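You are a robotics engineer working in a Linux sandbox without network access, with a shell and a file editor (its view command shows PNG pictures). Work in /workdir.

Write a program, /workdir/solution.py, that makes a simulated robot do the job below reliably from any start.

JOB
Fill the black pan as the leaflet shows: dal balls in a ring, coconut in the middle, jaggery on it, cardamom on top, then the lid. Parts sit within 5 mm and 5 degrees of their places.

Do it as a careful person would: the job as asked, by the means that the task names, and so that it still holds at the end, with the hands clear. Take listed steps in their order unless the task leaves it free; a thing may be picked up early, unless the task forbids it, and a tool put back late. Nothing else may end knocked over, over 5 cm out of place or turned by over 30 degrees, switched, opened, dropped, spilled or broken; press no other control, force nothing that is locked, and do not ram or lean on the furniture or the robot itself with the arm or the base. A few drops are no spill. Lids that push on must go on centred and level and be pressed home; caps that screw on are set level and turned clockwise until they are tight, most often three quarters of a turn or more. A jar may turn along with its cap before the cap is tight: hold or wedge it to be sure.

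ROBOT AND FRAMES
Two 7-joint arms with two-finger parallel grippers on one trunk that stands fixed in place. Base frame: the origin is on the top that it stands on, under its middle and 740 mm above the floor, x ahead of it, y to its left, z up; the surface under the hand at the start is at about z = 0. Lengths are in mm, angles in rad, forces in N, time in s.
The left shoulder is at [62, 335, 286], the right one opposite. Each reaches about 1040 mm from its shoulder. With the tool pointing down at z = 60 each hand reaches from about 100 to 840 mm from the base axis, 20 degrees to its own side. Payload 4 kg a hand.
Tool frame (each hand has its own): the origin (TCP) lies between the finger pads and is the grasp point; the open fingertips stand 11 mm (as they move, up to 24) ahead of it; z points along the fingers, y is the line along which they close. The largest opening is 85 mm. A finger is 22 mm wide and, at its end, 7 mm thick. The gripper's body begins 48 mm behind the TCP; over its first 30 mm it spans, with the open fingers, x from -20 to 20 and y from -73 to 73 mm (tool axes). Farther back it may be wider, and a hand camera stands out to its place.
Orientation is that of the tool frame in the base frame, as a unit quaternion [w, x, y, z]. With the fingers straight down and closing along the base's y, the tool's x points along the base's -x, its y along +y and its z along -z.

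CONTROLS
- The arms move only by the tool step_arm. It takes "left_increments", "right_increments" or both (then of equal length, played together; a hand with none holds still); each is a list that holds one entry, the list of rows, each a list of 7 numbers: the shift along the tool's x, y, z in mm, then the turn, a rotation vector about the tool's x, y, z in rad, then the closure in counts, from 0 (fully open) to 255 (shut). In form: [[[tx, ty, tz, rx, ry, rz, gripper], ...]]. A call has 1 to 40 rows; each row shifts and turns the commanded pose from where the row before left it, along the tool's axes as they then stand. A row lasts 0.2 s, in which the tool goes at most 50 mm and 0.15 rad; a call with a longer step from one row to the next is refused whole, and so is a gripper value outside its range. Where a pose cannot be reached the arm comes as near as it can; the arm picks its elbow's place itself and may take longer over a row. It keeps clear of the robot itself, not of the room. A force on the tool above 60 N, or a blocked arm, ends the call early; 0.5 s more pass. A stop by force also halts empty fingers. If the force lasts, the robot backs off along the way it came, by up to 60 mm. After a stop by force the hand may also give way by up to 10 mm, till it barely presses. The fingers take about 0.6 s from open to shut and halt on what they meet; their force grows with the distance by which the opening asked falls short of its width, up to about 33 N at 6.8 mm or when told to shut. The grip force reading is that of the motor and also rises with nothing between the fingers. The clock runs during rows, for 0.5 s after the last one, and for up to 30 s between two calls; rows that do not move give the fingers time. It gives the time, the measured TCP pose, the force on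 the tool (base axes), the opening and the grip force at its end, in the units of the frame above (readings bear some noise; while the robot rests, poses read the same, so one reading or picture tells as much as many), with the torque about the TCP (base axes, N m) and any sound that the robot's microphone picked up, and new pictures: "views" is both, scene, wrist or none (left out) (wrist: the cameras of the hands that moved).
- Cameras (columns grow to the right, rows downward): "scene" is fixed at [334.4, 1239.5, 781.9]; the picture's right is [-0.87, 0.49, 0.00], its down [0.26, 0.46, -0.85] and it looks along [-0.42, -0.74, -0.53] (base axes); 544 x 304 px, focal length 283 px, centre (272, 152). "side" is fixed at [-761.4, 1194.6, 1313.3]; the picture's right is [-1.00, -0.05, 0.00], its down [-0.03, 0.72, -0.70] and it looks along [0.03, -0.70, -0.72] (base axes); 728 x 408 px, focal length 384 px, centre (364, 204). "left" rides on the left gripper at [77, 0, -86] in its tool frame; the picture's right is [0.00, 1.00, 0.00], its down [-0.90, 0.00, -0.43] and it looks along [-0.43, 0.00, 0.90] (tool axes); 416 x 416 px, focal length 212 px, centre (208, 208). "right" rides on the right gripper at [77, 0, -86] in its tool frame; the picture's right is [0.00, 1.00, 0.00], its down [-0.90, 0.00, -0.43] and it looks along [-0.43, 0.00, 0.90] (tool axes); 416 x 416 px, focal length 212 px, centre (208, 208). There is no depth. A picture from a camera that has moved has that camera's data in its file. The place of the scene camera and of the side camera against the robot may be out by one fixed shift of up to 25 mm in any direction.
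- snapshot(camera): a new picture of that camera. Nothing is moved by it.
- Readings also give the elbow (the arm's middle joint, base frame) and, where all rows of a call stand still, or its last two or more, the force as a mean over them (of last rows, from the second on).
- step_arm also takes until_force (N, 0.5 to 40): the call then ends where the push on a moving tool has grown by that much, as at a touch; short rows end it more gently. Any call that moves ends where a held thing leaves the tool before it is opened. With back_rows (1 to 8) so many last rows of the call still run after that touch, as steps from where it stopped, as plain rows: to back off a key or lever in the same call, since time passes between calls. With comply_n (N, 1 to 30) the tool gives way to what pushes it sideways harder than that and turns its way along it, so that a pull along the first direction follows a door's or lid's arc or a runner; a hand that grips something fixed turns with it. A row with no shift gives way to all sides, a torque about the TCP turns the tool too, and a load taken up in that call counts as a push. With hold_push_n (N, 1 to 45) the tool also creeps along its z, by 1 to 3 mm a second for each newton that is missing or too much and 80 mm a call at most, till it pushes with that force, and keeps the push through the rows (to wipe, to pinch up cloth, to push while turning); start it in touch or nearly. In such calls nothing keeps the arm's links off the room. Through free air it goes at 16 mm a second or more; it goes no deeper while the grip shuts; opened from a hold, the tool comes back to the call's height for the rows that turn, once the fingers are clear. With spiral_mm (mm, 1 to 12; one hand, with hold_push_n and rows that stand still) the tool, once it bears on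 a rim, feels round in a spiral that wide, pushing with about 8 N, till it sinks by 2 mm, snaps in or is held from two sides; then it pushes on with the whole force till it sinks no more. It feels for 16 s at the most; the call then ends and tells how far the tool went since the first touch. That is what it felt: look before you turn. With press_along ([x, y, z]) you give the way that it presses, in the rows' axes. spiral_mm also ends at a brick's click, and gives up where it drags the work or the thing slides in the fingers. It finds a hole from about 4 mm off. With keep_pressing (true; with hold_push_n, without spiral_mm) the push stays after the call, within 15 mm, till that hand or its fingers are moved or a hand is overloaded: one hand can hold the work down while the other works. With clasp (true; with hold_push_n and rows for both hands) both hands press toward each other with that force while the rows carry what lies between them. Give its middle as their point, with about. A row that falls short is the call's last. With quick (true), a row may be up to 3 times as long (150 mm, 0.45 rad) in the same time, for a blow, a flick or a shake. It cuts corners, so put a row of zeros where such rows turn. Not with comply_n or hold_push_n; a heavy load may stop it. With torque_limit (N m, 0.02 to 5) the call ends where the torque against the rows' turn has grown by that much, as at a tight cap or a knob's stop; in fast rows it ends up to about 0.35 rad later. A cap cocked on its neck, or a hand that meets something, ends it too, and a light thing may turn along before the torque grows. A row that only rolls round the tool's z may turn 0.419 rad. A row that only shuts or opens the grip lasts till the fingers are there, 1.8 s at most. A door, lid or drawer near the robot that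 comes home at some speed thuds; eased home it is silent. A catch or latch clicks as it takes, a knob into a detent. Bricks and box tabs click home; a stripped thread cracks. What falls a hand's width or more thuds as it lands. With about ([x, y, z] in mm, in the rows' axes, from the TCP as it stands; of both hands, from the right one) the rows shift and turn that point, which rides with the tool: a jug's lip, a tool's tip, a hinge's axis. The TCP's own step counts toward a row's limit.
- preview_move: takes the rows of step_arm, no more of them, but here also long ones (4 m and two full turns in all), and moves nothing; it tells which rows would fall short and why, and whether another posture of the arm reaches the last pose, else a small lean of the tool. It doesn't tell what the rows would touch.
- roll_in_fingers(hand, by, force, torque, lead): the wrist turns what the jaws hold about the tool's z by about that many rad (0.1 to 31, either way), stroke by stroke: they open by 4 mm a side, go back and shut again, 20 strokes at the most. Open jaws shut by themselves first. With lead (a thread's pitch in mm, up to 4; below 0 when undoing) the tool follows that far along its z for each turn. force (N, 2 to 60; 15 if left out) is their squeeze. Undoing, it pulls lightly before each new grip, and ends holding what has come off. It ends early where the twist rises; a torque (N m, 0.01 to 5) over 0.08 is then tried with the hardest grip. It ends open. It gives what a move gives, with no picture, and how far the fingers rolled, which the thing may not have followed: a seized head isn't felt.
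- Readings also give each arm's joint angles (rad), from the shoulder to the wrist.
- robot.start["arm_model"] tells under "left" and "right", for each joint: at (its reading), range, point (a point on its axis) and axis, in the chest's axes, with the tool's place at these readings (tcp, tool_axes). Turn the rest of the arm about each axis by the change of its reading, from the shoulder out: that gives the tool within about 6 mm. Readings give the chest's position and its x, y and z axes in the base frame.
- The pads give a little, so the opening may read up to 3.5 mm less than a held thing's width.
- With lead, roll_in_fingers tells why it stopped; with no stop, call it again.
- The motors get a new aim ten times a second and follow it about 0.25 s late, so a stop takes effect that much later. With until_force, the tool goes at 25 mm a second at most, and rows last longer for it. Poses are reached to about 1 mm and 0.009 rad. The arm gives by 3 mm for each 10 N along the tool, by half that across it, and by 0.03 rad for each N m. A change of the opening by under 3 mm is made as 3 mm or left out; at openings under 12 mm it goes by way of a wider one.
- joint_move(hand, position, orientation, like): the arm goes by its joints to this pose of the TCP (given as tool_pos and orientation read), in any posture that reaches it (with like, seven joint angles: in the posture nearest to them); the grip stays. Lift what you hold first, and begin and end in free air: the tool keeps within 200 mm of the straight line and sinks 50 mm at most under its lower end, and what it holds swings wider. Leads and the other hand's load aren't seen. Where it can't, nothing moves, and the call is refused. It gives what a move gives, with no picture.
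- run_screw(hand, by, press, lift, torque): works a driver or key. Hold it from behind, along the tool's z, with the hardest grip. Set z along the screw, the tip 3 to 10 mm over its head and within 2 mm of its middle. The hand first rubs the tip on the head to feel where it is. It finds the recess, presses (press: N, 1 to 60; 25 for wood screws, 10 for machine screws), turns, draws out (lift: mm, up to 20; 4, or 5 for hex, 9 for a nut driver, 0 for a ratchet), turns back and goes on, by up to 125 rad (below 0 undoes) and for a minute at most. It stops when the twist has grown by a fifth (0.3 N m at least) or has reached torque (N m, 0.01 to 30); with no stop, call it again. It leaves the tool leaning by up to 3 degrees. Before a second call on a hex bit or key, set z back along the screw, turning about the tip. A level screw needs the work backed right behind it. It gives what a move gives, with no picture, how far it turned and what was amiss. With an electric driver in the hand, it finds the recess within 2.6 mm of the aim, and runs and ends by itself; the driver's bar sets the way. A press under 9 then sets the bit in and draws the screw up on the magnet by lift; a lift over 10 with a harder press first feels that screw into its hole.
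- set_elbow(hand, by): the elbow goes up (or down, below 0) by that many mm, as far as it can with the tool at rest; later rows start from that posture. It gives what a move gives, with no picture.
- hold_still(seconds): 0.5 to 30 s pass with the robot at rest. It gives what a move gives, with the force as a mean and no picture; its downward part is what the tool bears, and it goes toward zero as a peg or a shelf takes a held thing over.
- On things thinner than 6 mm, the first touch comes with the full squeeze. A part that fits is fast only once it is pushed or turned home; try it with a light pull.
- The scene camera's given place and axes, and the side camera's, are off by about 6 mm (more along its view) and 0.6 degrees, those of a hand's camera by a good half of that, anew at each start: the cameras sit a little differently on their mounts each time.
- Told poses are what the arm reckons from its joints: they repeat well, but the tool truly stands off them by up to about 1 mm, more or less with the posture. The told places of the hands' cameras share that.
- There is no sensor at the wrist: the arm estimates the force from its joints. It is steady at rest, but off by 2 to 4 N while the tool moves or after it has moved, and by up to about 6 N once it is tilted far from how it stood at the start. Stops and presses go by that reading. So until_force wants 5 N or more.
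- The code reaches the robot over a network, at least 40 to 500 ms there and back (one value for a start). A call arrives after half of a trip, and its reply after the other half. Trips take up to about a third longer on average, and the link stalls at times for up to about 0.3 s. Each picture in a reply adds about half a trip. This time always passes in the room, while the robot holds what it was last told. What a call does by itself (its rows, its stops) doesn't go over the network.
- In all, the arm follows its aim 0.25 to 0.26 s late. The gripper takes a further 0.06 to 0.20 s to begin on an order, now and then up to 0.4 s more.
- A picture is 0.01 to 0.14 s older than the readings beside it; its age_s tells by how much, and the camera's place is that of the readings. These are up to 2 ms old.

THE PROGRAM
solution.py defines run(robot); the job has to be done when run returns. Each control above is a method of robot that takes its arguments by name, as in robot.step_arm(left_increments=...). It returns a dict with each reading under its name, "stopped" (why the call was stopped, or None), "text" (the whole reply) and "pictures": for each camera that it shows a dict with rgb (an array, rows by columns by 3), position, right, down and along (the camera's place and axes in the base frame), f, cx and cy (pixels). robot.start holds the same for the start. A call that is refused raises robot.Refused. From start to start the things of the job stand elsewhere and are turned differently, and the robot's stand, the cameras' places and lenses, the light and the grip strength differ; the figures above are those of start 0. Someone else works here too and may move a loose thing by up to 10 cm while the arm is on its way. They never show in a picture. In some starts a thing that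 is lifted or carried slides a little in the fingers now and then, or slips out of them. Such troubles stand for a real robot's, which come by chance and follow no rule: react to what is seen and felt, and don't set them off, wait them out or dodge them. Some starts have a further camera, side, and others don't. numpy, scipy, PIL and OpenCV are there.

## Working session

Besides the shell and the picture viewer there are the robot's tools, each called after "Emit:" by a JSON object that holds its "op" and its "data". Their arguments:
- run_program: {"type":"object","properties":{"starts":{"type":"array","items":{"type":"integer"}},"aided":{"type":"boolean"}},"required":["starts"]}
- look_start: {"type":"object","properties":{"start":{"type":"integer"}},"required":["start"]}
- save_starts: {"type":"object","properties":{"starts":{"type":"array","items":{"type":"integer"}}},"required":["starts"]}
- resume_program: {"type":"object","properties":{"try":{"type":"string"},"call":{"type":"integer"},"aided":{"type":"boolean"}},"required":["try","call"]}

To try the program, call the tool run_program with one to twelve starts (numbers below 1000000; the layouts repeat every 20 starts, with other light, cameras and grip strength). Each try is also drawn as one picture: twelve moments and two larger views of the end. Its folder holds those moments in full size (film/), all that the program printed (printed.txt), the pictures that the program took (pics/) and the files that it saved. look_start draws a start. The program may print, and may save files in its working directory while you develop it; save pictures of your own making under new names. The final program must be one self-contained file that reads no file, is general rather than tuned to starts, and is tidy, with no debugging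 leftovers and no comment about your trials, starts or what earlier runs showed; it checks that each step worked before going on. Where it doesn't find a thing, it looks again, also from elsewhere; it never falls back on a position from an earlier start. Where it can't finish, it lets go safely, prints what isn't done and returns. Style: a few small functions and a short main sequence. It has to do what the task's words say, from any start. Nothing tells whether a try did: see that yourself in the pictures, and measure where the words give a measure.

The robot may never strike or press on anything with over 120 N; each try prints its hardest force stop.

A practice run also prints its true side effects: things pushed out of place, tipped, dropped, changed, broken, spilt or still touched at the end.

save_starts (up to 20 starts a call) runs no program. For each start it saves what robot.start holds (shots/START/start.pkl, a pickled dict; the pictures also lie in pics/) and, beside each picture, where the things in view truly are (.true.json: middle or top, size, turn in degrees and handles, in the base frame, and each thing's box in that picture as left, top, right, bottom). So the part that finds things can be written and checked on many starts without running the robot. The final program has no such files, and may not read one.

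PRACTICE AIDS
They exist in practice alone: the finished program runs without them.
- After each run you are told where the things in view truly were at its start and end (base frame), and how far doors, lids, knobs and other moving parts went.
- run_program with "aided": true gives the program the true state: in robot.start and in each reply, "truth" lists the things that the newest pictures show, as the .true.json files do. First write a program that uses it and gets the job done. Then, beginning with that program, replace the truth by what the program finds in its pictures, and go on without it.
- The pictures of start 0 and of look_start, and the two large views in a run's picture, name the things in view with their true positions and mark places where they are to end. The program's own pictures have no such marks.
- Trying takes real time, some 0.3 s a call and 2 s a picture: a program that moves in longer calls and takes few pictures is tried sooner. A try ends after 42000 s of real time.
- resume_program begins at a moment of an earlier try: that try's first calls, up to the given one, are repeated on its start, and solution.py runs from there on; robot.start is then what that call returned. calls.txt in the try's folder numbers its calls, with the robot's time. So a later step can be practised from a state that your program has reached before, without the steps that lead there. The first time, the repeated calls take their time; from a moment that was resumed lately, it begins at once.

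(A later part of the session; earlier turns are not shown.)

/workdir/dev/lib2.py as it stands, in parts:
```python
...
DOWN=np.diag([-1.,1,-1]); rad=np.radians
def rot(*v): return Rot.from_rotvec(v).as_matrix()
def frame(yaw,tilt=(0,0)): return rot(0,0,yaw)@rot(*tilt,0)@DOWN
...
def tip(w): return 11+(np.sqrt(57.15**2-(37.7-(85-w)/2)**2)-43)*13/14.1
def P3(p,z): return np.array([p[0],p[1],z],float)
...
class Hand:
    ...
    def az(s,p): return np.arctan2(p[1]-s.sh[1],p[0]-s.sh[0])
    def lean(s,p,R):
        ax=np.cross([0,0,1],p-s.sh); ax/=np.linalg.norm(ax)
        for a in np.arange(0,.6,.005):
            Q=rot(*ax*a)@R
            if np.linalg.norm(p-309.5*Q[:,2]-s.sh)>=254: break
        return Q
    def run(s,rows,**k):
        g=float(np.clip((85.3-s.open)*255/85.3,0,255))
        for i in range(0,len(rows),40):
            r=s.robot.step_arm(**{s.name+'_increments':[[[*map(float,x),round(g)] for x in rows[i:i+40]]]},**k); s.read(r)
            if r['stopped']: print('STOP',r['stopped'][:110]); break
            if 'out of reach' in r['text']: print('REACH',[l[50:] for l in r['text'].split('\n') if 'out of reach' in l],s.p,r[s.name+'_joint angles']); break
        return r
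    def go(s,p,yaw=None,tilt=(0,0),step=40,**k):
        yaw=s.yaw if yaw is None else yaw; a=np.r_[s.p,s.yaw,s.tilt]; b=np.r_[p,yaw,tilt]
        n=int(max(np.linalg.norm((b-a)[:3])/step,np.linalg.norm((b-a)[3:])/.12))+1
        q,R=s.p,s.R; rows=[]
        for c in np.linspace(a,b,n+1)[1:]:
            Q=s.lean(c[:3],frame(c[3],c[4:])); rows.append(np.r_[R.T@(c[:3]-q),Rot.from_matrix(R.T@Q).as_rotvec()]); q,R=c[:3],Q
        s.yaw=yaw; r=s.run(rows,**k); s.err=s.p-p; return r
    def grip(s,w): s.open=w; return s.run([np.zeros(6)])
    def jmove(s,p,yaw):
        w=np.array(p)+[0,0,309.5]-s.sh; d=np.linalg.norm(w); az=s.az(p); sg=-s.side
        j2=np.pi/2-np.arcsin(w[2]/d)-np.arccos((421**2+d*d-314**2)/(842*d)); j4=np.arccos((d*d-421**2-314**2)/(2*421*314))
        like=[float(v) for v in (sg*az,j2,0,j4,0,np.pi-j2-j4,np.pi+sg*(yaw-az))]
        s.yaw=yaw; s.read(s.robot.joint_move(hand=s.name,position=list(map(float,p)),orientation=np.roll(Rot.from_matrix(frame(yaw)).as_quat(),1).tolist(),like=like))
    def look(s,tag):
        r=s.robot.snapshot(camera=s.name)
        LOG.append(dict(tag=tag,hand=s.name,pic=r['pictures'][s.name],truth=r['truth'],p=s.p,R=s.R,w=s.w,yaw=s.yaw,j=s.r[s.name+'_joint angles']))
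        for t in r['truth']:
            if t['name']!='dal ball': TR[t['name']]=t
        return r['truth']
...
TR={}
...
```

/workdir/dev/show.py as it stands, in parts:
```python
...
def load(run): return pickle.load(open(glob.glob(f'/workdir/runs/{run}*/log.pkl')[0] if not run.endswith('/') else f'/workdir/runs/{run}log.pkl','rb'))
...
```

Emit:
{"op": "run_program", "data": {"starts": [18,36,25], "aided": true}}

```text
start 18: the program ran to its end; ended at 420 s after 263 calls; force stops 0; side effects: none; picture: runs/015_start18/film.png
truly, at the start (base frame, mm): black puran pan middle [409.0, 74.0, 25.0], turned -90.0 degrees; dal ball middle [283.0, -160.0, 21.0], turned 90.0 degrees; dal ball middle [283.0, -235.0, 21.0], turned 140.0 degrees; dal ball middle [358.0, -160.0, 21.0], turned -170.0 degrees; dal ball middle [358.0, -235.0, 21.0], turned -120.0 degrees; dal ball middle [433.0, -160.0, 21.0], turned -70.0 degrees; dal ball middle [433.0, -235.0, 21.0], turned -20.0 degrees; coconut cake middle [423.0, -335.0, 14.0], turned 90.0 degrees; jaggery block middle [336.0, -312.0, 15.0], turned 90.0 degrees; large cardamom middle [414.0, -397.0, 9.0], turned 164.0 degrees; glass lid middle [366.0, 330.0, 34.0], turned -90.0 degrees; ingredient tray middle [358.0, -260.0, 9.0], turned -90.0 degrees; puran leaflet middle [648.0, -92.0, 133.0], turned -90.0 degrees; orange t-shirt middle [378.0, -568.0, 36.0], its own corners (two of the hem, then the upper outer ends) [[373.0, -489.0, 5.0], [381.0, -561.0, 5.0], [279.0, -617.0, 5.0], [454.0, -513.0, 5.0]], the middle of its top edge [355.0, -652.0, 9.0], 21% lying open; washing basket middle [368.0, -565.0, 40.0], turned -180.0 degrees
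truly, at the end (base frame, mm): black puran pan middle [409.0, 74.0, 25.0], turned -90.0 degrees; dal ball middle [283.0, -160.0, 21.0], turned 90.0 degrees; dal ball middle [283.0, -236.0, 21.0], turned 140.0 degrees; dal ball middle [358.0, -160.0, 21.0], turned -170.0 degrees; dal ball middle [358.0, -235.0, 21.0], turned -120.0 degrees; dal ball middle [433.0, -160.0, 21.0], turned -70.0 degrees; dal ball middle [434.0, -234.0, 21.0], turned -20.0 degrees; coconut cake middle [423.0, -335.0, 14.0], turned 90.0 degrees; jaggery block middle [335.0, -312.0, 15.0], turned 90.0 degrees; large cardamom middle [414.0, -397.0, 9.0], turned 164.0 degrees; glass lid middle [366.0, 330.0, 34.0], turned -90.0 degrees; ingredient tray middle [358.0, -260.0, 9.0], turned -90.0 degrees; orange t-shirt middle [378.0, -568.0, 36.0], its own corners (two of the hem, then the upper outer ends) [[373.0, -489.0, 5.0], [381.0, -561.0, 5.0], [279.0, -617.0, 5.0], [454.0, -513.0, 5.0]], the middle of its top edge [355.0, -652.0, 9.0], 21% lying open; washing basket middle [368.0, -565.0, 40.0], turned -180.0 degrees; red napkin middle [393.0, 579.0, 15.0], its own corners [[360.0, 550.0, 1.0], [303.0, 609.0, 7.0], [362.0, 640.0, 3.0], [485.0, 483.0, 1.0]], 33% lying open; puran leaflet middle [648.0, -92.0, 133.0], turned -90.0 degrees
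dal 0 0 A [0. 0.] ['43.3/4.4', '43.3/4.7']
dal 0 1 B [0. 0.] ['52.3/0.0', '48.4/0.1', '45.6/0.0', '43.3/3.6', '43.3/3.4']
dal 0 2 A [0. 0.] ['43.7/5.1', '43.7/5.1']
dal 0 3 B [0. 0.] ['52.3/0.1', '48.4/0.1', '45.6/0.1', '42.1/2.1', '43.7/3.7']
dal 1 0 B [-1.  1.] ['51.9/0.0', '48.8/0.1', '44.9/0.1', '42.1/22.9', '43.3/3.7!']
dal 1 1 A [-1.  1.] ['43.7/3.1', '43.7/3.0']
dal 1 2 B [-1. -0.] ['51.5/0.1', '48.8/0.1', '44.9/0.1', '43.3/4.6', '43.3/4.9']
dal 1 3 A [-1. -1.] ['43.3/4.0', '43.3/3.9']
dal 2 0 A [0. 0.] ['43.7/3.5', '43.7/4.1']
dal 2 1 B [0. 0.] ['51.9/0.1', '48.8/0.1', '44.9/0.0', '42.5/8.8', '43.7/3.6!']
dal 2 2 A [0. 0.] ['43.7/4.0', '43.7/3.7']
dal 2 3 B [0. 0.] ['51.5/0.1', '48.8/0.1', '44.9/0.2', '45.6/0.0', '43.7/3.8']
dal 3 0 B [0. 0.] ['51.9/0.1', '48.8/0.0', '44.9/0.0', '43.7/4.1', '43.7/4.4']
dal 3 1 A [0. 0.] ['43.7/3.3', '43.7/3.5']
dal 3 2 B [0. 0.] ['51.9/0.0', '48.8/0.0', '44.9/0.0', '42.9/1.3', '43.7/4.4']
dal 3 3 A [0. 0.] ['43.3/4.8', '43.3/4.6']
dal 4 0 A [0. 0.] ['43.7/3.2', '43.7/3.9']
dal 4 1 B [0. 0.] ['51.9/0.0', '48.8/0.0', '44.9/0.4', '43.3/4.5', '43.3/5.5']
dal 4 2 A [0. 0.] ['43.7/4.0', '43.7/3.2']
dal 4 3 B [0. 0.] ['51.5/0.0', '48.8/0.1', '44.9/0.1', '43.7/5.3', '43.7/4.9']
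dal 5 0 B [0. 0.] ['52.3/0.0', '48.4/0.1', '45.6/0.0', '43.3/3.6', '43.3/3.7']
dal 5 1 A [0. 0.] ['43.7/5.1', '43.7/4.9']
dal 5 2 B [0. 0.] ['52.3/0.1', '48.4/0.0', '45.6/0.1', '43.7/4.5', '43.7/4.4']
dal 5 3 A [0. 0.] ['43.7/4.5', '43.7/5.0']
coc 6 0 A [0. 0.] ['46.0/4.6', '46.4/4.0']
coc 6 1 B [0. 0.] ['58.1/0.1', '55.0/0.1', '50.3/1.6', '48.8/1.4!', '49.9/6.0!']
coc 6 2 A [0. 0.] ['46.0/4.8', '46.0/4.8']
coc 6 3 B [0. 0.] ['57.7/0.1', '54.2/0.1', '51.1/0.7', '48.4/5.5!', '57.3/0.1']
jag 7 0 B [0. 0.] ['48.8/0.0', '44.9/0.1', '41.7/0.0', '39.4/2.0', '39.4/2.4']
jag 7 1 A [0. 0.] ['38.6/2.3', '38.6/2.1']
jag 7 2 B [0. 0.] ['48.4/0.1', '44.5/0.1', '41.7/0.0', '38.6/2.0', '38.6/3.0']
jag 7 3 A [0. 0.] ['38.6/2.2!', '38.6/2.1']

start 36: the program ran to its end; ended at 421 s after 263 calls; force stops 0; side effects: none; picture: runs/015_start36/film.png
truly, at the start (base frame, mm): black puran pan middle [338.0, 203.0, 25.0], turned -91.0 degrees; dal ball middle [233.0, -60.0, 21.0], turned 90.0 degrees; dal ball middle [233.0, -135.0, 21.0], turned 140.0 degrees; dal ball middle [308.0, -60.0, 21.0], turned -170.0 degrees; dal ball middle [308.0, -135.0, 21.0], turned -120.0 degrees; dal ball middle [383.0, -60.0, 21.0], turned -70.0 degrees; dal ball middle [383.0, -135.0, 21.0], turned -20.0 degrees; coconut cake middle [373.0, -235.0, 14.0], turned 90.0 degrees; jaggery block middle [286.0, -212.0, 15.0], turned 90.0 degrees; large cardamom middle [251.0, -321.0, 4.0], turned 73.0 degrees; glass lid middle [298.0, 459.0, 34.0], turned -91.0 degrees; ingredient tray middle [308.0, -160.0, 9.0], turned -90.0 degrees; puran leaflet middle [574.0, 33.0, 133.0], turned -91.0 degrees; orange t-shirt middle [327.0, -468.0, 36.0], its own corners (two of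 the hem, then the upper outer ends) [[323.0, -389.0, 5.0], [331.0, -461.0, 5.0], [229.0, -517.0, 5.0], [404.0, -413.0, 5.0]], the middle of its top edge [305.0, -552.0, 9.0], 21% lying open; washing basket middle [318.0, -465.0, 40.0], turned -180.0 degrees
truly, at the end (base frame, mm): black puran pan middle [338.0, 203.0, 25.0], turned -91.0 degrees; dal ball middle [232.0, -60.0, 21.0], turned 90.0 degrees; dal ball middle [232.0, -132.0, 20.0], turned 138.0 degrees; dal ball middle [308.0, -59.0, 21.0], turned -170.0 degrees; dal ball middle [308.0, -135.0, 21.0], turned -120.0 degrees; dal ball middle [383.0, -60.0, 21.0], turned -70.0 degrees; dal ball middle [383.0, -135.0, 21.0], turned -20.0 degrees; coconut cake middle [372.0, -235.0, 14.0], turned 90.0 degrees; jaggery block middle [286.0, -212.0, 15.0], turned 90.0 degrees; large cardamom middle [251.0, -321.0, 4.0], turned 73.0 degrees; glass lid middle [298.0, 459.0, 34.0], turned -91.0 degrees; ingredient tray middle [308.0, -159.0, 9.0], turned -90.0 degrees; orange t-shirt middle [327.0, -468.0, 36.0], its own corners (two of the hem, then the upper outer ends) [[323.0, -389.0, 5.0], [331.0, -461.0, 5.0], [229.0, -517.0, 5.0], [404.0, -413.0, 5.0]], the middle of its top edge [305.0, -552.0, 9.0], 21% lying open; washing basket middle [318.0, -465.0, 40.0], turned -180.0 degrees; order tray middle [248.0, -320.0, -174.0], turned -90.0 degrees; puran leaflet middle [574.0, 33.0, 133.0], turned -91.0 degrees
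truly, parts that move: poli box left side turns from 90 (shut) to 0 (open) degrees: 0 at the start, 0 to 0 on the way, 0 at the end; poli box left back ear turns from 90 (shut) to 0 (open) degrees: 0 at the start, 0 to 0 on the way, 0 at the end
dal 0 0 A [0. 0.] ['43.2/7.0', '43.2/6.3']
dal 0 1 B [0. 0.] ['52.6/0.1', '49.3/0.1', '45.4/0.0', '42.8/6.2', '42.8/5.7']
dal 0 2 A [0. 0.] ['42.5/13.4', '42.8/2.0!']
dal 0 3 B [0. 0.] ['52.6/0.1', '49.3/0.1', '45.4/0.1', '40.3/27.1', '42.8/2.6!']
dal 1 0 B [0. 0.] ['55.4/4.9', '53.6/7.9', '49.3/0.4!', '46.1/0.7', '46.1/0.1']
dal 1 1 A [0. 0.] ['59.8/25.9', '59.8/25.8']
dal 1 2 B [0. 0.] ['52.6/0.0', '48.2/0.1', '45.7/0.0', '43.2/3.6', '43.6/3.7']
dal 1 3 A [0. 0.] ['43.6/4.3', '43.6/5.2']
dal 2 0 A [0. 0.] ['43.6/3.6', '43.6/3.6']
dal 2 1 B [0. 0.] ['51.5/0.0', '49.0/0.1', '44.6/0.0', '43.2/4.0', '43.2/4.3']
dal 2 2 A [0. 0.] ['43.6/4.6', '43.6/4.3']
dal 2 3 B [0. 0.] ['51.5/0.0', '49.0/0.0', '44.6/0.4', '43.2/6.2', '43.9/0.2!']
dal 3 0 B [0. 0.] ['52.9/0.1', '49.0/0.0', '44.3/0.0', '43.2/4.2', '43.2/4.5']
dal 3 1 A [0. 0.] ['43.6/4.2', '43.6/4.4']
dal 3 2 B [0. 0.] ['51.5/0.0', '49.0/0.1', '44.6/0.0', '43.2/5.6', '43.6/4.3']
dal 3 3 A [0. 0.] ['43.6/4.3', '43.6/3.6']
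dal 4 0 A [0. 0.] ['43.6/4.2', '43.6/4.0']
dal 4 1 B [0. 0.] ['52.9/0.1', '49.0/0.1', '44.6/0.1', '43.2/3.9', '43.2/4.2']
dal 4 2 A [0. 0.] ['43.6/3.8', '43.6/4.2']
dal 4 3 B [0. 0.] ['52.9/0.1', '49.0/0.0', '44.6/0.3', '43.2/5.6', '43.6/4.1!']
dal 5 0 B [0. 0.] ['51.8/0.0', '49.0/0.1', '44.6/0.1', '43.2/3.0', '43.2/3.4']
dal 5 1 A [0. 0.] ['43.6/4.1', '43.6/4.4']
dal 5 2 B [0. 0.] ['51.5/0.0', '49.0/0.1', '44.6/0.4', '42.8/3.6!', '42.8/3.2']
dal 5 3 A [0. 0.] ['42.8/1.4!', '42.8/1.6']
coc 6 0 A [0. 0.] ['48.2/1.9', '48.2/2.9']
coc 6 1 B [0. 0.] ['58.3/0.0', '54.4/0.1', '50.0/1.3', '47.9/3.4', '48.2/3.8']
coc 6 2 A [0. 0.] ['46.4/13.8', '48.2/3.1!']
coc 6 3 B [0. 0.] ['57.6/0.0', '54.7/0.0', '51.1/1.2', '48.2/2.8', '48.2/3.2']
jag 7 0 B [0. 0.] ['49.0/0.1', '44.6/0.2', '42.1/0.1', '39.2/3.5', '39.2/4.0']
jag 7 1 A [0. 0.] ['39.2/4.1', '39.2/4.2']
jag 7 2 B [0. 0.] ['49.0/0.1', '44.6/0.1', '41.8/0.1', '38.9/3.7', '38.9/3.9']
jag 7 3 A [0. 0.] ['38.9/2.9', '38.9/3.8']

start 25: the program ran to its end; ended at 344 s after 263 calls; force stops 0; side effects: none; picture: runs/015_start25/film.png
truly, at the start (base frame, mm): black puran pan middle [408.0, 79.0, 25.0], turned -91.0 degrees; dal ball middle [275.0, -176.0, 21.0], turned 94.0 degrees; dal ball middle [279.0, -251.0, 21.0], turned 144.0 degrees; dal ball middle [349.0, -172.0, 21.0], turned -166.0 degrees; dal ball middle [354.0, -246.0, 21.0], turned -116.0 degrees; dal ball middle [424.0, -167.0, 21.0], turned -66.0 degrees; dal ball middle [429.0, -242.0, 21.0], turned -16.0 degrees; coconut cake middle [425.0, -342.0, 14.0], turned 94.0 degrees; jaggery block middle [337.0, -325.0, 15.0], turned 94.0 degrees; large cardamom middle [286.0, -313.0, 8.0], turned -144.0 degrees; glass lid middle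 [366.0, 335.0, 34.0], turned -91.0 degrees; orange t-shirt middle [378.0, -568.0, 36.0], its own corners (two of the hem, then the upper outer ends) [[373.0, -489.0, 5.0], [381.0, -561.0, 5.0], [279.0, -617.0, 5.0], [454.0, -513.0, 5.0]], the middle of its top edge [355.0, -652.0, 9.0], 21% lying open; washing basket middle [368.0, -565.0, 40.0], turned -180.0 degrees; ingredient tray middle [356.0, -271.0, 9.0], turned -86.0 degrees; puran leaflet middle [646.0, -88.0, 133.0], turned -91.0 degrees
truly, at the end (base frame, mm): black puran pan middle [408.0, 79.0, 25.0], turned -91.0 degrees; dal ball middle [275.0, -176.0, 21.0], turned 93.0 degrees; dal ball middle [279.0, -251.0, 21.0], turned 144.0 degrees; dal ball middle [348.0, -173.0, 21.0], turned -167.0 degrees; dal ball middle [354.0, -246.0, 21.0], turned -116.0 degrees; dal ball middle [423.0, -167.0, 21.0], turned -67.0 degrees; dal ball middle [428.0, -242.0, 21.0], turned -16.0 degrees; coconut cake middle [361.0, -381.0, 13.0], turned 96.0 degrees; jaggery block middle [336.0, -325.0, 15.0], turned 94.0 degrees; large cardamom middle [286.0, -313.0, 8.0], turned -144.0 degrees; glass lid middle [366.0, 335.0, 34.0], turned -91.0 degrees; ingredient tray middle [356.0, -271.0, 9.0], turned -86.0 degrees; orange t-shirt middle [378.0, -568.0, 36.0], its own corners (two of the hem, then the upper outer ends) [[373.0, -489.0, 5.0], [381.0, -561.0, 5.0], [279.0, -617.0, 5.0], [454.0, -513.0, 5.0]], the middle of its top edge [355.0, -652.0, 9.0], 21% lying open; washing basket middle [368.0, -565.0, 40.0], turned -180.0 degrees; red napkin middle [393.0, 579.0, 15.0], its own corners [[360.0, 550.0, 1.0], [303.0, 609.0, 7.0], [362.0, 640.0, 3.0], [485.0, 483.0, 1.0]], 33% lying open; puran leaflet middle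 [646.0, -88.0, 133.0], turned -91.0 degrees
dal 0 0 A [0. 0.] ['42.3/1.3!', '42.3/1.6']
dal 0 1 B [0. 0.] ['52.0/0.0', '48.8/0.1', '44.9/0.1', '40.0/2.0', '42.3/0.5!']
dal 0 2 A [0. 0.] ['43.2/2.7', '43.2/2.5']
dal 0 3 B [0. 0.] ['52.4/0.0', '48.3/0.1', '45.5/0.3', '43.2/3.7', '43.2/3.3']
dal 1 0 B [-1.  3.] ['52.4/0.0', '48.3/0.1', '45.5/0.1', '43.7/3.2', '43.7/3.7']
dal 1 1 A [-3.  1.] ['43.2/2.2', '43.2/3.1']
dal 1 2 B [-3. -1.] ['51.5/0.1', '48.8/0.2', '44.9/0.2', '43.2/4.1', '43.2/3.2']
dal 1 3 A [-2. -3.] ['43.7/3.6', '43.7/3.2']
dal 2 0 A [0. 0.] ['43.2/2.6', '43.2/3.3']
dal 2 1 B [0. 0.] ['51.5/0.0', '48.8/0.1', '44.9/0.1', '43.2/4.5', '43.2/4.4']
dal 2 2 A [0. 0.] ['43.7/4.0', '43.7/4.5']
dal 2 3 B [0. 0.] ['52.9/0.1', '48.8/0.0', '44.9/0.7', '43.2/4.3', '43.2/4.5']
dal 3 0 B [0. 0.] ['52.4/0.0', '49.2/0.0', '45.3/0.1', '43.7/3.8', '43.7/3.9']
dal 3 1 A [0. 0.] ['43.7/3.3', '43.7/3.2']
dal 3 2 B [0. 0.] ['51.5/0.1', '48.8/0.1', '44.9/0.1', '43.2/2.7', '43.2/2.9']
dal 3 3 A [0. 0.] ['40.7/21.5!', '42.8/1.7']
dal 4 0 A [0. 0.] ['43.2/3.1', '43.2/3.1']
dal 4 1 B [0. 0.] ['52.9/0.0', '48.8/0.1', '44.9/0.1', '43.2/2.5', '43.2/3.1']
dal 4 2 A [0. 0.] ['43.7/3.3', '43.7/3.2']
dal 4 3 B [0. 0.] ['52.0/0.0', '48.8/0.1', '44.9/0.4', '42.8/9.9', '43.7/3.4!']
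dal 5 0 B [0. 0.] ['51.5/0.0', '48.8/0.0', '44.9/0.1', '43.2/4.2', '43.2/4.8']
dal 5 1 A [0. 0.] ['43.7/4.4', '43.7/3.7']
dal 5 2 B [0. 0.] ['52.9/0.0', '48.8/0.1', '44.9/0.1', '43.2/4.6', '43.2/4.6']
dal 5 3 A [0. 0.] ['43.2/3.5', '43.2/3.6']
coc 6 0 A [0. 0.] ['47.6/0.1', '47.6/0.1']
coc 6 1 B [0. 0.] ['58.4/0.3', '54.1/0.2', '51.3/0.0', '47.1/0.1', '47.1/0.1']
coc 6 2 A [0. 0.] ['47.1/0.1', '47.1/0.1']
coc 6 3 B [0. 0.] ['58.0/0.0', '54.1/0.0', '51.3/0.0', '47.1/0.1', '47.1/0.0']
jag 7 0 B [0. 0.] ['49.2/0.1', '45.3/0.1', '42.1/0.2', '39.1/2.1', '39.1/2.6']
jag 7 1 A [0. 0.] ['39.1/2.7', '39.1/3.1']
jag 7 2 B [0. 0.] ['49.2/0.0', '45.3/0.1', '42.1/0.1', '39.6/2.8', '39.6/2.9']
jag 7 3 A [0. 0.] ['38.0/3.1', '38.4/3.2']
```

```bash
cd /workdir; cat dev/lib2.py > solution.py; cat >> solution.py <<'E'
def run(robot):
    L,A=Hand(robot,'left'),Hand(robot,'right')
    for H in (L,A): H.go(P3(H.p,340),0)
    L.go([430,450,340],0)
    A.go([450,-260,340],0); A.jmove([450,-260,340],rad(-30))
    A.go([430,-240,280],rad(-15)); T=A.look('survey'); parts=[t for t in T if t['name'] in('dal ball','coconut cake','jaggery block')]
    out=[]; rng=np.random.default_rng()
    def g(w):
        r=A.grip(w); return (A.w,A.gf,bool(r['stopped']))
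    for k,t in enumerate(parts):
      c=t['centre']; w,wg,dw={'d':(44,41.8,1.6),'c':(52,47.5,3),'j':(40,38.3,2)}[t['name'][0]]
      A.open=w+16; A.go(P3(c,80),A.az(c)-rad(25))
      c=min([u['centre'] for u in A.look('h') if u['name']==t['name']] or [c],key=lambda q:np.hypot(q[0]-c[0],q[1]-c[1]))
      for i,cond in enumerate(rng.permutation(6)):
        yaw=A.az(c)-rad(25+23*i); A.open=w+16
        zt,tl,sq=[(8,(0,0),0),(8,(0,0),1),(8,(0,0),2),(13,(0,0),0),(9,rot(0,0,0)@[0,.07,0],0),(9,[.07,0,0],0)][cond]
        q=P3(c,zt); R=A.lean(q+[0,0,20],frame(yaw,tuple(tl[:2]))); p=q-R[:,2]*tip(w); tilt=Rot.from_matrix(rot(0,0,-yaw)@R@DOWN).as_rotvec()[:2]
        A.go(p+[0,0,42],yaw,tilt); A.go(p,yaw,tilt,step=6,until_force=7)
        o=[g(wg-sq*dw) for _ in range(3)]
        g(w+16); out.append((t['name'][:3],int(cond),o))
        A.go(p+[0,0,42],yaw,tilt)
      A.go(P3(c,100),yaw)
    pickle.dump(out,open('out.pkl','wb'))
E
sed -i "s/if r\['stopped'\]: print('STOP',r\['stopped'\]\[:110\]); break/if r['stopped']: break/" solution.py
```

```text
(no output)
```

Emit:
{"op": "run_program", "data": {"starts": [18,36,1,27], "aided": true}}

```text
start 18: the program ran to its end; ended at 576 s after 367 calls; force stops 0; side effects: none; picture: runs/016_start18/film.png
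truly, at the start (base frame, mm): black puran pan middle [409.0, 74.0, 25.0], turned -90.0 degrees; dal ball middle [283.0, -160.0, 21.0], turned 90.0 degrees; dal ball middle [283.0, -235.0, 21.0], turned 140.0 degrees; dal ball middle [358.0, -160.0, 21.0], turned -170.0 degrees; dal ball middle [358.0, -235.0, 21.0], turned -120.0 degrees; dal ball middle [433.0, -160.0, 21.0], turned -70.0 degrees; dal ball middle [433.0, -235.0, 21.0], turned -20.0 degrees; coconut cake middle [423.0, -335.0, 14.0], turned 90.0 degrees; jaggery block middle [336.0, -312.0, 15.0], turned 90.0 degrees; large cardamom middle [414.0, -397.0, 9.0], turned 164.0 degrees; glass lid middle [366.0, 330.0, 34.0], turned -90.0 degrees; ingredient tray middle [358.0, -260.0, 9.0], turned -90.0 degrees; puran leaflet middle [648.0, -92.0, 133.0], turned -90.0 degrees; orange t-shirt middle [378.0, -568.0, 36.0], its own corners (two of the hem, then the upper outer ends) [[373.0, -489.0, 5.0], [381.0, -561.0, 5.0], [279.0, -617.0, 5.0], [454.0, -513.0, 5.0]], the middle of its top edge [355.0, -652.0, 9.0], 21% lying open; washing basket middle [368.0, -565.0, 40.0], turned -180.0 degrees
truly, at the end (base frame, mm): black puran pan middle [409.0, 74.0, 25.0], turned -90.0 degrees; dal ball middle [283.0, -160.0, 21.0], turned 90.0 degrees; dal ball middle [283.0, -235.0, 21.0], turned 140.0 degrees; dal ball middle [358.0, -161.0, 21.0], turned -170.0 degrees; dal ball middle [357.0, -234.0, 21.0], turned -120.0 degrees; dal ball middle [432.0, -161.0, 21.0], turned -69.0 degrees; dal ball middle [432.0, -234.0, 21.0], turned -20.0 degrees; coconut cake middle [422.0, -335.0, 14.0], turned 88.0 degrees; jaggery block middle [336.0, -312.0, 15.0], turned 91.0 degrees; large cardamom middle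 [414.0, -397.0, 9.0], turned 164.0 degrees; glass lid middle [366.0, 330.0, 34.0], turned -90.0 degrees; ingredient tray middle [358.0, -260.0, 9.0], turned -90.0 degrees; orange t-shirt middle [378.0, -568.0, 36.0], its own corners (two of the hem, then the upper outer ends) [[373.0, -489.0, 5.0], [381.0, -561.0, 5.0], [279.0, -617.0, 5.0], [454.0, -513.0, 5.0]], the middle of its top edge [355.0, -652.0, 9.0], 21% lying open; washing basket middle [368.0, -565.0, 40.0], turned -180.0 degrees; red napkin middle [393.0, 579.0, 15.0], its own corners [[360.0, 550.0, 1.0], [303.0, 609.0, 7.0], [362.0, 640.0, 3.0], [485.0, 483.0, 1.0]], 33% lying open; puran leaflet middle [648.0, -92.0, 133.0], turned -90.0 degrees

start 36: the program ran to its end; ended at 553 s after 367 calls; force stops 0; side effects: none; picture: runs/016_start36/film.png
truly, at the start (base frame, mm): black puran pan middle [338.0, 203.0, 25.0], turned -91.0 degrees; dal ball middle [233.0, -60.0, 21.0], turned 90.0 degrees; dal ball middle [233.0, -135.0, 21.0], turned 140.0 degrees; dal ball middle [308.0, -60.0, 21.0], turned -170.0 degrees; dal ball middle [308.0, -135.0, 21.0], turned -120.0 degrees; dal ball middle [383.0, -60.0, 21.0], turned -70.0 degrees; dal ball middle [383.0, -135.0, 21.0], turned -20.0 degrees; coconut cake middle [373.0, -235.0, 14.0], turned 90.0 degrees; jaggery block middle [286.0, -212.0, 15.0], turned 90.0 degrees; large cardamom middle [251.0, -321.0, 4.0], turned 73.0 degrees; glass lid middle [298.0, 459.0, 34.0], turned -91.0 degrees; ingredient tray middle [308.0, -160.0, 9.0], turned -90.0 degrees; puran leaflet middle [574.0, 33.0, 133.0], turned -91.0 degrees; orange t-shirt middle [327.0, -468.0, 36.0], its own corners (two of the hem, then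 the upper outer ends) [[323.0, -389.0, 5.0], [331.0, -461.0, 5.0], [229.0, -517.0, 5.0], [404.0, -413.0, 5.0]], the middle of its top edge [305.0, -552.0, 9.0], 21% lying open; washing basket middle [318.0, -465.0, 40.0], turned -180.0 degrees
truly, at the end (base frame, mm): black puran pan middle [338.0, 203.0, 25.0], turned -91.0 degrees; dal ball middle [232.0, -60.0, 21.0], turned 89.0 degrees; dal ball middle [232.0, -135.0, 21.0], turned 140.0 degrees; dal ball middle [307.0, -60.0, 21.0], turned -170.0 degrees; dal ball middle [308.0, -135.0, 21.0], turned -120.0 degrees; dal ball middle [383.0, -61.0, 21.0], turned -70.0 degrees; dal ball middle [383.0, -135.0, 21.0], turned -20.0 degrees; coconut cake middle [373.0, -235.0, 14.0], turned 90.0 degrees; jaggery block middle [285.0, -212.0, 15.0], turned 90.0 degrees; large cardamom middle [251.0, -321.0, 4.0], turned 73.0 degrees; glass lid middle [298.0, 459.0, 34.0], turned -91.0 degrees; ingredient tray middle [308.0, -160.0, 9.0], turned -90.0 degrees; orange t-shirt middle [327.0, -468.0, 36.0], its own corners (two of the hem, then the upper outer ends) [[323.0, -389.0, 5.0], [331.0, -461.0, 5.0], [229.0, -517.0, 5.0], [404.0, -413.0, 5.0]], the middle of its top edge [305.0, -552.0, 9.0], 21% lying open; washing basket middle [318.0, -465.0, 40.0], turned -180.0 degrees; order tray middle [248.0, -320.0, -174.0], turned -90.0 degrees; puran leaflet middle [574.0, 33.0, 133.0], turned -91.0 degrees
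truly, parts that move: poli box left side turns from 90 (shut) to 0 (open) degrees: 0 at the start, 0 to 0 on the way, 0 at the end; poli box left back ear turns from 90 (shut) to 0 (open) degrees: 0 at the start, 0 to 0 on the way, 0 at the end

start 1: the program ran to its end; ended at 582 s after 367 calls; force stops 0; side effects: puran coconut broken; picture: runs/016_start1/film.png
truly, at the start (base frame, mm): black puran pan middle [405.0, 175.0, 25.0], turned -90.0 degrees; dal ball middle [283.0, -60.0, 21.0], turned 90.0 degrees; dal ball middle [283.0, -135.0, 21.0], turned 140.0 degrees; dal ball middle [358.0, -60.0, 21.0], turned -170.0 degrees; dal ball middle [358.0, -135.0, 21.0], turned -120.0 degrees; dal ball middle [433.0, -60.0, 21.0], turned -70.0 degrees; dal ball middle [433.0, -135.0, 21.0], turned -20.0 degrees; coconut cake middle [423.0, -235.0, 14.0], turned 90.0 degrees; jaggery block middle [336.0, -212.0, 15.0], turned 90.0 degrees; large cardamom middle [475.0, -248.0, 16.0], turned 98.0 degrees; glass lid middle [359.0, 431.0, 34.0], turned -90.0 degrees; ingredient tray middle [358.0, -160.0, 9.0], turned -90.0 degrees; puran leaflet middle [645.0, 11.0, 133.0], turned -90.0 degrees; orange t-shirt middle [377.0, -468.0, 36.0], its own corners (two of the hem, then the upper outer ends) [[373.0, -389.0, 5.0], [381.0, -461.0, 5.0], [279.0, -517.0, 5.0], [454.0, -413.0, 5.0]], the middle of its top edge [355.0, -552.0, 9.0], 21% lying open; washing basket middle [368.0, -465.0, 40.0], turned -180.0 degrees
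truly, at the end (base frame, mm): black puran pan middle [405.0, 175.0, 25.0], turned -90.0 degrees; dal ball middle [283.0, -61.0, 21.0], turned 90.0 degrees; dal ball middle [283.0, -135.0, 21.0], turned 140.0 degrees; dal ball middle [358.0, -60.0, 21.0], turned -171.0 degrees; dal ball middle [358.0, -136.0, 21.0], turned -121.0 degrees; dal ball middle [433.0, -60.0, 21.0], turned -70.0 degrees; dal ball middle [433.0, -135.0, 21.0], turned -20.0 degrees; coconut cake middle [423.0, -235.0, 14.0], turned 88.0 degrees; jaggery block middle [336.0, -212.0, 15.0], turned 90.0 degrees; large cardamom middle [466.0, -254.0, 10.0], turned 90.0 degrees; glass lid middle [359.0, 431.0, 34.0], turned -90.0 degrees; ingredient tray middle [358.0, -160.0, 9.0], turned -90.0 degrees; orange t-shirt middle [377.0, -468.0, 36.0], its own corners (two of the hem, then the upper outer ends) [[373.0, -389.0, 5.0], [381.0, -461.0, 5.0], [279.0, -517.0, 5.0], [454.0, -413.0, 5.0]], the middle of its top edge [355.0, -552.0, 9.0], 21% lying open; washing basket middle [368.0, -465.0, 40.0], turned -180.0 degrees; puran leaflet middle [645.0, 11.0, 133.0], turned -90.0 degrees; red napkin middle [393.0, 679.0, 15.0], its own corners [[360.0, 650.0, 1.0], [303.0, 709.0, 7.0], [362.0, 740.0, 3.0], [485.0, 583.0, 1.0]], 33% lying open

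start 27: the program ran to its end; ended at 480 s after 367 calls; force stops 0; side effects: puran jaggery broken; picture: runs/016_start27/film.png
truly, at the start (base frame, mm): black puran pan middle [403.0, 100.0, 25.0], turned -89.0 degrees; dal ball middle [283.0, -160.0, 21.0], turned 90.0 degrees; dal ball middle [283.0, -235.0, 21.0], turned 140.0 degrees; dal ball middle [358.0, -160.0, 21.0], turned -170.0 degrees; dal ball middle [358.0, -235.0, 21.0], turned -120.0 degrees; dal ball middle [433.0, -160.0, 21.0], turned -70.0 degrees; dal ball middle [433.0, -235.0, 21.0], turned -20.0 degrees; coconut cake middle [423.0, -335.0, 14.0], turned 90.0 degrees; jaggery block middle [336.0, -312.0, 15.0], turned 90.0 degrees; large cardamom middle [304.0, -389.0, 8.0], turned 127.0 degrees; glass lid middle [354.0, 355.0, 34.0], turned -89.0 degrees; puran leaflet middle [645.0, -61.0, 133.0], turned -89.0 degrees; ingredient tray middle [358.0, -260.0, 9.0], turned -90.0 degrees; orange t-shirt middle [377.0, -568.0, 36.0], its own corners (two of the hem, then the upper outer ends) [[373.0, -489.0, 5.0], [381.0, -561.0, 5.0], [279.0, -617.0, 5.0], [454.0, -513.0, 5.0]], the middle of its top edge [355.0, -652.0, 9.0], 21% lying open; washing basket middle [368.0, -565.0, 40.0], turned 180.0 degrees
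truly, at the end (base frame, mm): black puran pan middle [403.0, 100.0, 25.0], turned -89.0 degrees; dal ball middle [282.0, -160.0, 21.0], turned 90.0 degrees; dal ball middle [282.0, -234.0, 21.0], turned 140.0 degrees; dal ball middle [357.0, -160.0, 21.0], turned -170.0 degrees; dal ball middle [357.0, -235.0, 21.0], turned -120.0 degrees; dal ball middle [432.0, -159.0, 21.0], turned -70.0 degrees; dal ball middle [432.0, -234.0, 21.0], turned -21.0 degrees; coconut cake middle [422.0, -335.0, 14.0], turned 90.0 degrees; jaggery block middle [335.0, -311.0, 15.0], turned 91.0 degrees; large cardamom middle [304.0, -389.0, 8.0], turned 127.0 degrees; glass lid middle [354.0, 355.0, 34.0], turned -89.0 degrees; ingredient tray middle [358.0, -260.0, 9.0], turned -90.0 degrees; orange t-shirt middle [377.0, -568.0, 36.0], its own corners (two of the hem, then the upper outer ends) [[373.0, -489.0, 5.0], [381.0, -561.0, 5.0], [279.0, -617.0, 5.0], [454.0, -513.0, 5.0]], the middle of its top edge [355.0, -652.0, 9.0], 21% lying open; washing basket middle [368.0, -565.0, 40.0], turned 180.0 degrees; red napkin middle [393.0, 579.0, 15.0], its own corners [[360.0, 549.0, 1.0], [303.0, 609.0, 7.0], [362.0, 640.0, 3.0], [485.0, 483.0, 1.0]], 33% lying open; puran leaflet middle [645.0, -61.0, 133.0], turned -89.0 degrees
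```

```bash
cd /workdir; python3 - <<'E'
import pickle,glob,numpy as np
O=sum([pickle.load(open(f,'rb')) for f in glob.glob('runs/016_*/out.pkl')],[])
for n in ('dal','coc','jag'):
  for c in range(6):
    o=[x[2] for x in O if x[0]==n and x[1]==c]
    bad=[x for x in o if any(s for _,_,s in x) or np.ptp([f for _,f,_ in x])>2.5]
    print(n,c,len(o),len(bad),np.median([x[-1][:2] for x in o],0),[[(w,f) for w,f,_ in x] for x in bad][:4])
E
```

```text
dal 0 24 2 [43.6   3.95] [[(41.7, 22.1), (43.7, 3.3), (43.7, 3.9)], [(42.0, 0.5), (42.0, 1.2), (42.0, 1.1)]]
dal 1 24 1 [42.8  8. ] [[(42.4, 16.8), (42.8, 10.4), (42.8, 9.9)]]
dal 2 24 1 [42.1 14.1] [[(41.6, 18.7), (42.1, 14.0), (42.1, 13.3)]]
dal 3 24 2 [43.2   4.55] [[(44.9, 0.3), (43.3, 2.8), (43.3, 3.4)], [(42.5, 10.1), (42.9, 1.1), (42.9, 1.7)]]
dal 4 24 4 [43.3   4.35] [[(42.1, 0.0), (42.3, 0.0), (42.3, 0.0)], [(43.3, 4.9), (43.3, 4.5), (43.3, 5.0)], [(43.9, 5.4), (43.6, 3.9), (43.6, 4.3)], [(43.6, 2.9), (43.2, 1.9), (43.2, 1.4)]]
dal 5 24 2 [43.45  3.8 ] [[(41.7, 22.5), (44.5, 0.0), (43.3, 4.0)], [(42.1, 0.2), (43.7, 4.3), (43.7, 3.9)]]
coc 0 4 1 [48.1  3.5] [[(48.4, 7.4), (45.2, 20.5), (48.4, 2.6)]]
coc 1 4 3 [45.8   4.15] [[(44.1, 21.8), (45.2, 9.1), (45.6, 2.8)], [(46.8, 5.3), (45.7, 1.4), (46.4, 5.9)], [(45.2, 2.6), (44.8, 2.5), (44.8, 2.2)]]
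coc 2 4 1 [43.9  8.5] [[(42.8, 2.7), (42.8, 2.7), (42.8, 3.0)]]
coc 3 4 3 [47.75  1.95] [[(45.6, 21.4), (48.0, 1.1), (48.4, 1.6)], [(47.2, 5.3), (48.2, 2.6), (47.9, 2.3)], [(43.2, 24.8), (48.0, 1.6), (47.6, 1.4)]]
coc 4 4 1 [47.7   3.15] [[(47.2, 5.1), (49.1, 3.4), (47.2, 2.8)]]
coc 5 4 1 [48.25  2.6 ] [[(46.0, 20.4), (48.8, 2.1), (48.4, 0.4)]]
jag 0 4 1 [38.7   1.85] [[(38.0, 0.1), (38.0, 0.2), (38.0, 0.1)]]
jag 1 4 0 [38.1   5.55] []
jag 2 4 0 [37.55 13.75] []
jag 3 4 0 [38.45  1.1 ] []
jag 4 4 1 [38.1   1.65] [[(40.4, 0.1), (37.6, 0.2), (37.6, 0.7)]]
jag 5 4 2 [38.8  1.2] [[(39.6, 0.1), (39.6, 0.1), (39.6, 0.0)], [(40.2, 0.1), (37.8, 2.1), (37.8, 2.4)]]
```

```bash
cd /workdir; python3 - <<'E'
import pickle,glob,numpy as np
for f in sorted(glob.glob('runs/016_*/out.pkl')):
    O=pickle.load(open(f,'rb')); print(f, 'ball max',max(np.median([y[1] for y in x[2]]) for x in O if x[0]=='dal'))
    for x in O:
        if x[0]!='dal': print('  ',x[0],x[1],[f"{w}/{g}{'!' if s else ''}" for w,g,s in x[2]])
E
```

```text
runs/016_start1/out.pkl ball max 18.2
   coc 3 ['43.2/24.8', '48.0/1.6!', '47.6/1.4']
   coc 4 ['47.2/2.9', '47.2/3.0', '47.2/3.6']
   coc 0 ['46.4/4.1', '46.8/4.6', '46.8/4.2']
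   coc 5 ['48.0/3.5', '48.0/3.0', '48.0/3.7']
   coc 1 ['45.2/2.6!', '44.8/2.5', '44.8/2.2']
   coc 2 ['42.8/2.7!', '42.8/2.7', '42.8/3.0']
   jag 4 ['40.4/0.1!', '37.6/0.2', '37.6/0.7']
   jag 5 ['38.4/0.0', '38.4/0.1', '38.4/0.0']
   jag 0 ['38.8/1.1', '38.8/0.9', '38.8/0.7']
   jag 3 ['38.4/1.4', '38.4/1.1', '38.4/1.8']
   jag 2 ['37.6/16.4', '37.6/16.2', '37.6/16.6']
   jag 1 ['38.0/7.5', '38.0/7.5', '38.0/7.8']
runs/016_start18/out.pkl ball max 13.9
   coc 3 ['45.6/21.4', '48.0/1.1!', '48.4/1.6']
   coc 0 ['48.4/7.4!', '45.2/20.5', '48.4/2.6']
   coc 2 ['44.1/7.4', '44.1/7.2', '44.1/7.3']
   coc 1 ['44.1/21.8', '45.2/9.1!', '45.6/2.8']
   coc 5 ['46.0/20.4', '48.8/2.1!', '48.4/0.4']
   coc 4 ['47.2/5.1', '49.1/3.4!', '47.2/2.8']
   jag 0 ['38.6/4.2', '38.6/3.9', '38.6/4.3']
   jag 5 ['40.2/0.1!', '37.8/2.1', '37.8/2.4']
   jag 2 ['37.1/11.5', '37.1/11.9', '37.1/11.6']
   jag 3 ['38.6/0.4', '38.6/0.3', '38.6/0.6']
   jag 1 ['38.2/5.4', '38.2/5.7', '38.2/5.5']
   jag 4 ['38.2/1.9', '38.2/2.3', '38.2/2.6']
runs/016_start27/out.pkl ball max 15.7
   coc 5 ['48.3/2.3', '48.3/2.6', '48.3/2.0']
   coc 1 ['45.5/5.2', '46.0/5.5', '46.0/5.5']
   coc 4 ['48.3/2.8', '48.3/2.8', '48.3/2.9']
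   coc 2 ['43.9/8.6', '43.7/9.9', '43.7/9.7']
   coc 3 ['46.5/4.0', '46.5/3.4', '46.5/3.6']
   coc 0 ['48.3/2.4', '48.3/2.6', '48.3/3.3']
   jag 3 ['38.4/1.3', '38.4/1.3', '38.4/1.4']
   jag 0 ['38.0/0.1!', '38.0/0.2', '38.0/0.1']
   jag 4 ['38.0/0.1', '38.0/0.1', '38.0/0.0']
   jag 1 ['38.0/4.6', '38.0/4.8', '38.0/5.0']
   jag 2 ['37.5/13.0', '37.5/12.6', '37.5/13.2']
   jag 5 ['39.6/0.1!', '39.6/0.1', '39.6/0.0']
runs/016_start36/out.pkl ball max 14.6
   coc 3 ['47.2/5.3', '48.2/2.6!', '47.9/2.3']
   coc 0 ['47.9/4.8', '47.9/3.8', '47.9/3.7']
   coc 2 ['44.3/8.4', '44.3/10.0', '44.3/10.2']
   coc 5 ['48.2/3.1', '48.2/3.6', '48.2/3.2']
   coc 4 ['47.9/2.9', '48.2/3.5', '48.2/3.4']
   coc 1 ['46.8/5.3', '45.7/1.4!', '46.4/5.9']
   jag 4 ['39.2/3.3', '39.2/3.4', '39.2/2.9']
   jag 1 ['38.9/5.9', '38.9/5.4', '38.9/5.6']
   jag 3 ['38.5/0.5', '38.5/0.2', '38.5/0.8']
   jag 0 ['39.2/3.1', '39.2/2.6', '39.2/3.0']
   jag 5 ['39.2/3.6', '39.2/3.2', '39.2/3.2']
   jag 2 ['38.2/14.3', '38.2/15.2', '38.2/14.3']
```

```bash
cd /workdir; cat dev/lib2.py > solution.py; cat >> solution.py <<'E'
def run(robot):
    L,A=Hand(robot,'left'),Hand(robot,'right')
    for H in (L,A): H.go(P3(H.p,340),0)
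    L.go([430,450,340],0)
    A.go([450,-260,340],0); A.jmove([450,-260,340],rad(-30))
    A.go([430,-240,280],rad(-15)); T=A.look('survey'); t=TR['coconut cake']
    c=t['centre']; w,wg=52,47.5
    A.open=w+16; A.go(P3(c,80),A.az(c)-rad(25)); A.look('h'); c=TR['coconut cake']['centre']
    for i in range(8):
        yaw=A.az(c)-rad(25+23*i); A.open=w+10
        p=P3(c,13+tip(w))
        A.go(p+[0,0,30],yaw); A.go(p,yaw,step=6,until_force=7)
        t0=A.r['time']; r=A.grip(wg); print(i,'grip',round(r['time']-t0,1),A.w,A.gf,A.F,r['stopped'],[l for l in r['text'].split('\n') if 'sound' in l or 'hear' in l])
        for j in range(8):
            r=robot.snapshot(camera='right'); t=[t for t in r['truth'] if t['name']=='coconut cake'][0]
            print('   ',round(r['time']-t0,2),r.get('right_grip_width'),r.get('right_gripper_force'),r.get('right_contact_force'),t['centre'],t['size'],t['yaw'],t['tilt'],t['foot_top_z'])
            if j==2 and abs(A.gf-3)<1.5 and not A.r['stopped']: break
        A.grip(w+10); A.go(p+[0,0,30],yaw)
E
```

```text
(no output)
```

Emit:
{"op": "run_program", "data": {"starts": [18], "aided": true}}

```text
start 18: the program crashed; ended at 23 s after 13 calls; force stops 0; side effects: puran coconut is still touched; picture: runs/017_start18/film.png
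truly, at the start (base frame, mm): black puran pan middle [409.0, 74.0, 25.0], turned -90.0 degrees; dal ball middle [283.0, -160.0, 21.0], turned 90.0 degrees; dal ball middle [283.0, -235.0, 21.0], turned 140.0 degrees; dal ball middle [358.0, -160.0, 21.0], turned -170.0 degrees; dal ball middle [358.0, -235.0, 21.0], turned -120.0 degrees; dal ball middle [433.0, -160.0, 21.0], turned -70.0 degrees; dal ball middle [433.0, -235.0, 21.0], turned -20.0 degrees; coconut cake middle [423.0, -335.0, 14.0], turned 90.0 degrees; jaggery block middle [336.0, -312.0, 15.0], turned 90.0 degrees; large cardamom middle [414.0, -397.0, 9.0], turned 164.0 degrees; glass lid middle [366.0, 330.0, 34.0], turned -90.0 degrees; ingredient tray middle [358.0, -260.0, 9.0], turned -90.0 degrees; puran leaflet middle [648.0, -92.0, 133.0], turned -90.0 degrees; orange t-shirt middle [378.0, -568.0, 36.0], its own corners (two of the hem, then the upper outer ends) [[373.0, -489.0, 5.0], [381.0, -561.0, 5.0], [279.0, -617.0, 5.0], [454.0, -513.0, 5.0]], the middle of its top edge [355.0, -652.0, 9.0], 21% lying open; washing basket middle [368.0, -565.0, 40.0], turned -180.0 degrees
truly, at the end (base frame, mm): black puran pan middle [409.0, 74.0, 25.0], turned -90.0 degrees; dal ball middle [283.0, -160.0, 21.0], turned 90.0 degrees; dal ball middle [283.0, -235.0, 21.0], turned 140.0 degrees; dal ball middle [358.0, -160.0, 21.0], turned -170.0 degrees; dal ball middle [358.0, -235.0, 21.0], turned -120.0 degrees; dal ball middle [433.0, -160.0, 21.0], turned -70.0 degrees; dal ball middle [433.0, -235.0, 21.0], turned -20.0 degrees; coconut cake middle [423.0, -335.0, 14.0], turned 91.0 degrees; jaggery block middle [336.0, -312.0, 15.0], turned 90.0 degrees; large cardamom middle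 [414.0, -397.0, 9.0], turned 164.0 degrees; glass lid middle [366.0, 330.0, 34.0], turned -90.0 degrees; ingredient tray middle [358.0, -260.0, 9.0], turned -90.0 degrees; washing basket middle [368.0, -565.0, 40.0], turned -180.0 degrees; orange t-shirt middle [378.0, -568.0, 36.0], its own corners (two of the hem, then the upper outer ends) [[373.0, -489.0, 5.0], [381.0, -561.0, 5.0], [279.0, -617.0, 5.0], [454.0, -513.0, 5.0]], the middle of its top edge [355.0, -652.0, 9.0], 21% lying open; puran leaflet middle [648.0, -92.0, 133.0], turned -90.0 degrees; red napkin middle [393.0, 579.0, 15.0], its own corners [[360.0, 550.0, 1.0], [303.0, 609.0, 7.0], [362.0, 640.0, 3.0], [485.0, 483.0, 1.0]], 33% lying open
0 grip 1.6 44.5 18.2 [ 1.2 -0.4  1.2] None []
Traceback (most recent call last):
  File "solution.py", line 70, in run
    print('   ',round(r['time']-t0,2),r.get('right_grip_width'),r.get('right_gripper_force'),r.get('right_contact_force'),t['centre'],t['size'],t['yaw'],t['tilt'],t['foot_top_z'])
                      ~^^^^^^^^
KeyError: 'time'
```

```bash
cd /workdir; cut -c1-200 runs/017_start18/printed.txt | head -40
```

```text
0 grip 1.6 44.5 18.2 [ 1.2 -0.4  1.2] None []
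Traceback (most recent call last):
  File "solution.py", line 70, in run
    print('   ',round(r['time']-t0,2),r.get('right_grip_width'),r.get('right_gripper_force'),r.get('right_contact_force'),t['centre'],t['size'],t['yaw'],t['tilt'],t['foot_top_z'])
                      ~^^^^^^^^
KeyError: 'time'
```

```bash
cd /workdir; cat dev/lib2.py > solution.py; cat >> solution.py <<'E'
def run(robot):
    L,A=Hand(robot,'left'),Hand(robot,'right')
    for H in (L,A): H.go(P3(H.p,340),0)
    L.go([430,450,340],0)
    A.go([450,-260,340],0); A.jmove([450,-260,340],rad(-30))
    A.go([430,-240,280],rad(-15)); T=A.look('survey'); t=TR['coconut cake']
    c=t['centre']; w=52; out=[]; rng=np.random.default_rng()
    A.open=w+16; A.go(P3(c,80),A.az(c)-rad(25)); A.look('h'); c=TR['coconut cake']['centre']
    def g(w):
        r=A.grip(w); return (A.w,A.gf,bool(r['stopped']))
    A.go(P3(c,10+tip(w)),step=5,until_force=7)
    for i in range(96):
        yaw=A.az(c)-rad(25+(i*7)%40); A.open=w+10
        zt=[5.5,8,13][i%3]; wg=[50,48.5,47,45][i//3%4]
        if i%12==0: A.look('h'); c=TR['coconut cake']['centre']
        A.go(P3(c,zt+tip(wg)),yaw)
        o=[g(wg) for _ in range(2)]
        if any(s for _,_,s in o) or abs(o[0][1]-o[1][1])>2.5: o+=[g(wg) for _ in range(3)]
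        out.append((zt,wg,o,A.F)); g(w+10)
    A.go(P3(c,100)); pickle.dump(out,open('out.pkl','wb'))
E
sed -i "s/if r\['stopped'\]: print('STOP',r\['stopped'\]\[:110\]); break/if r['stopped']: break/" solution.py
```

```text
(no output)
```

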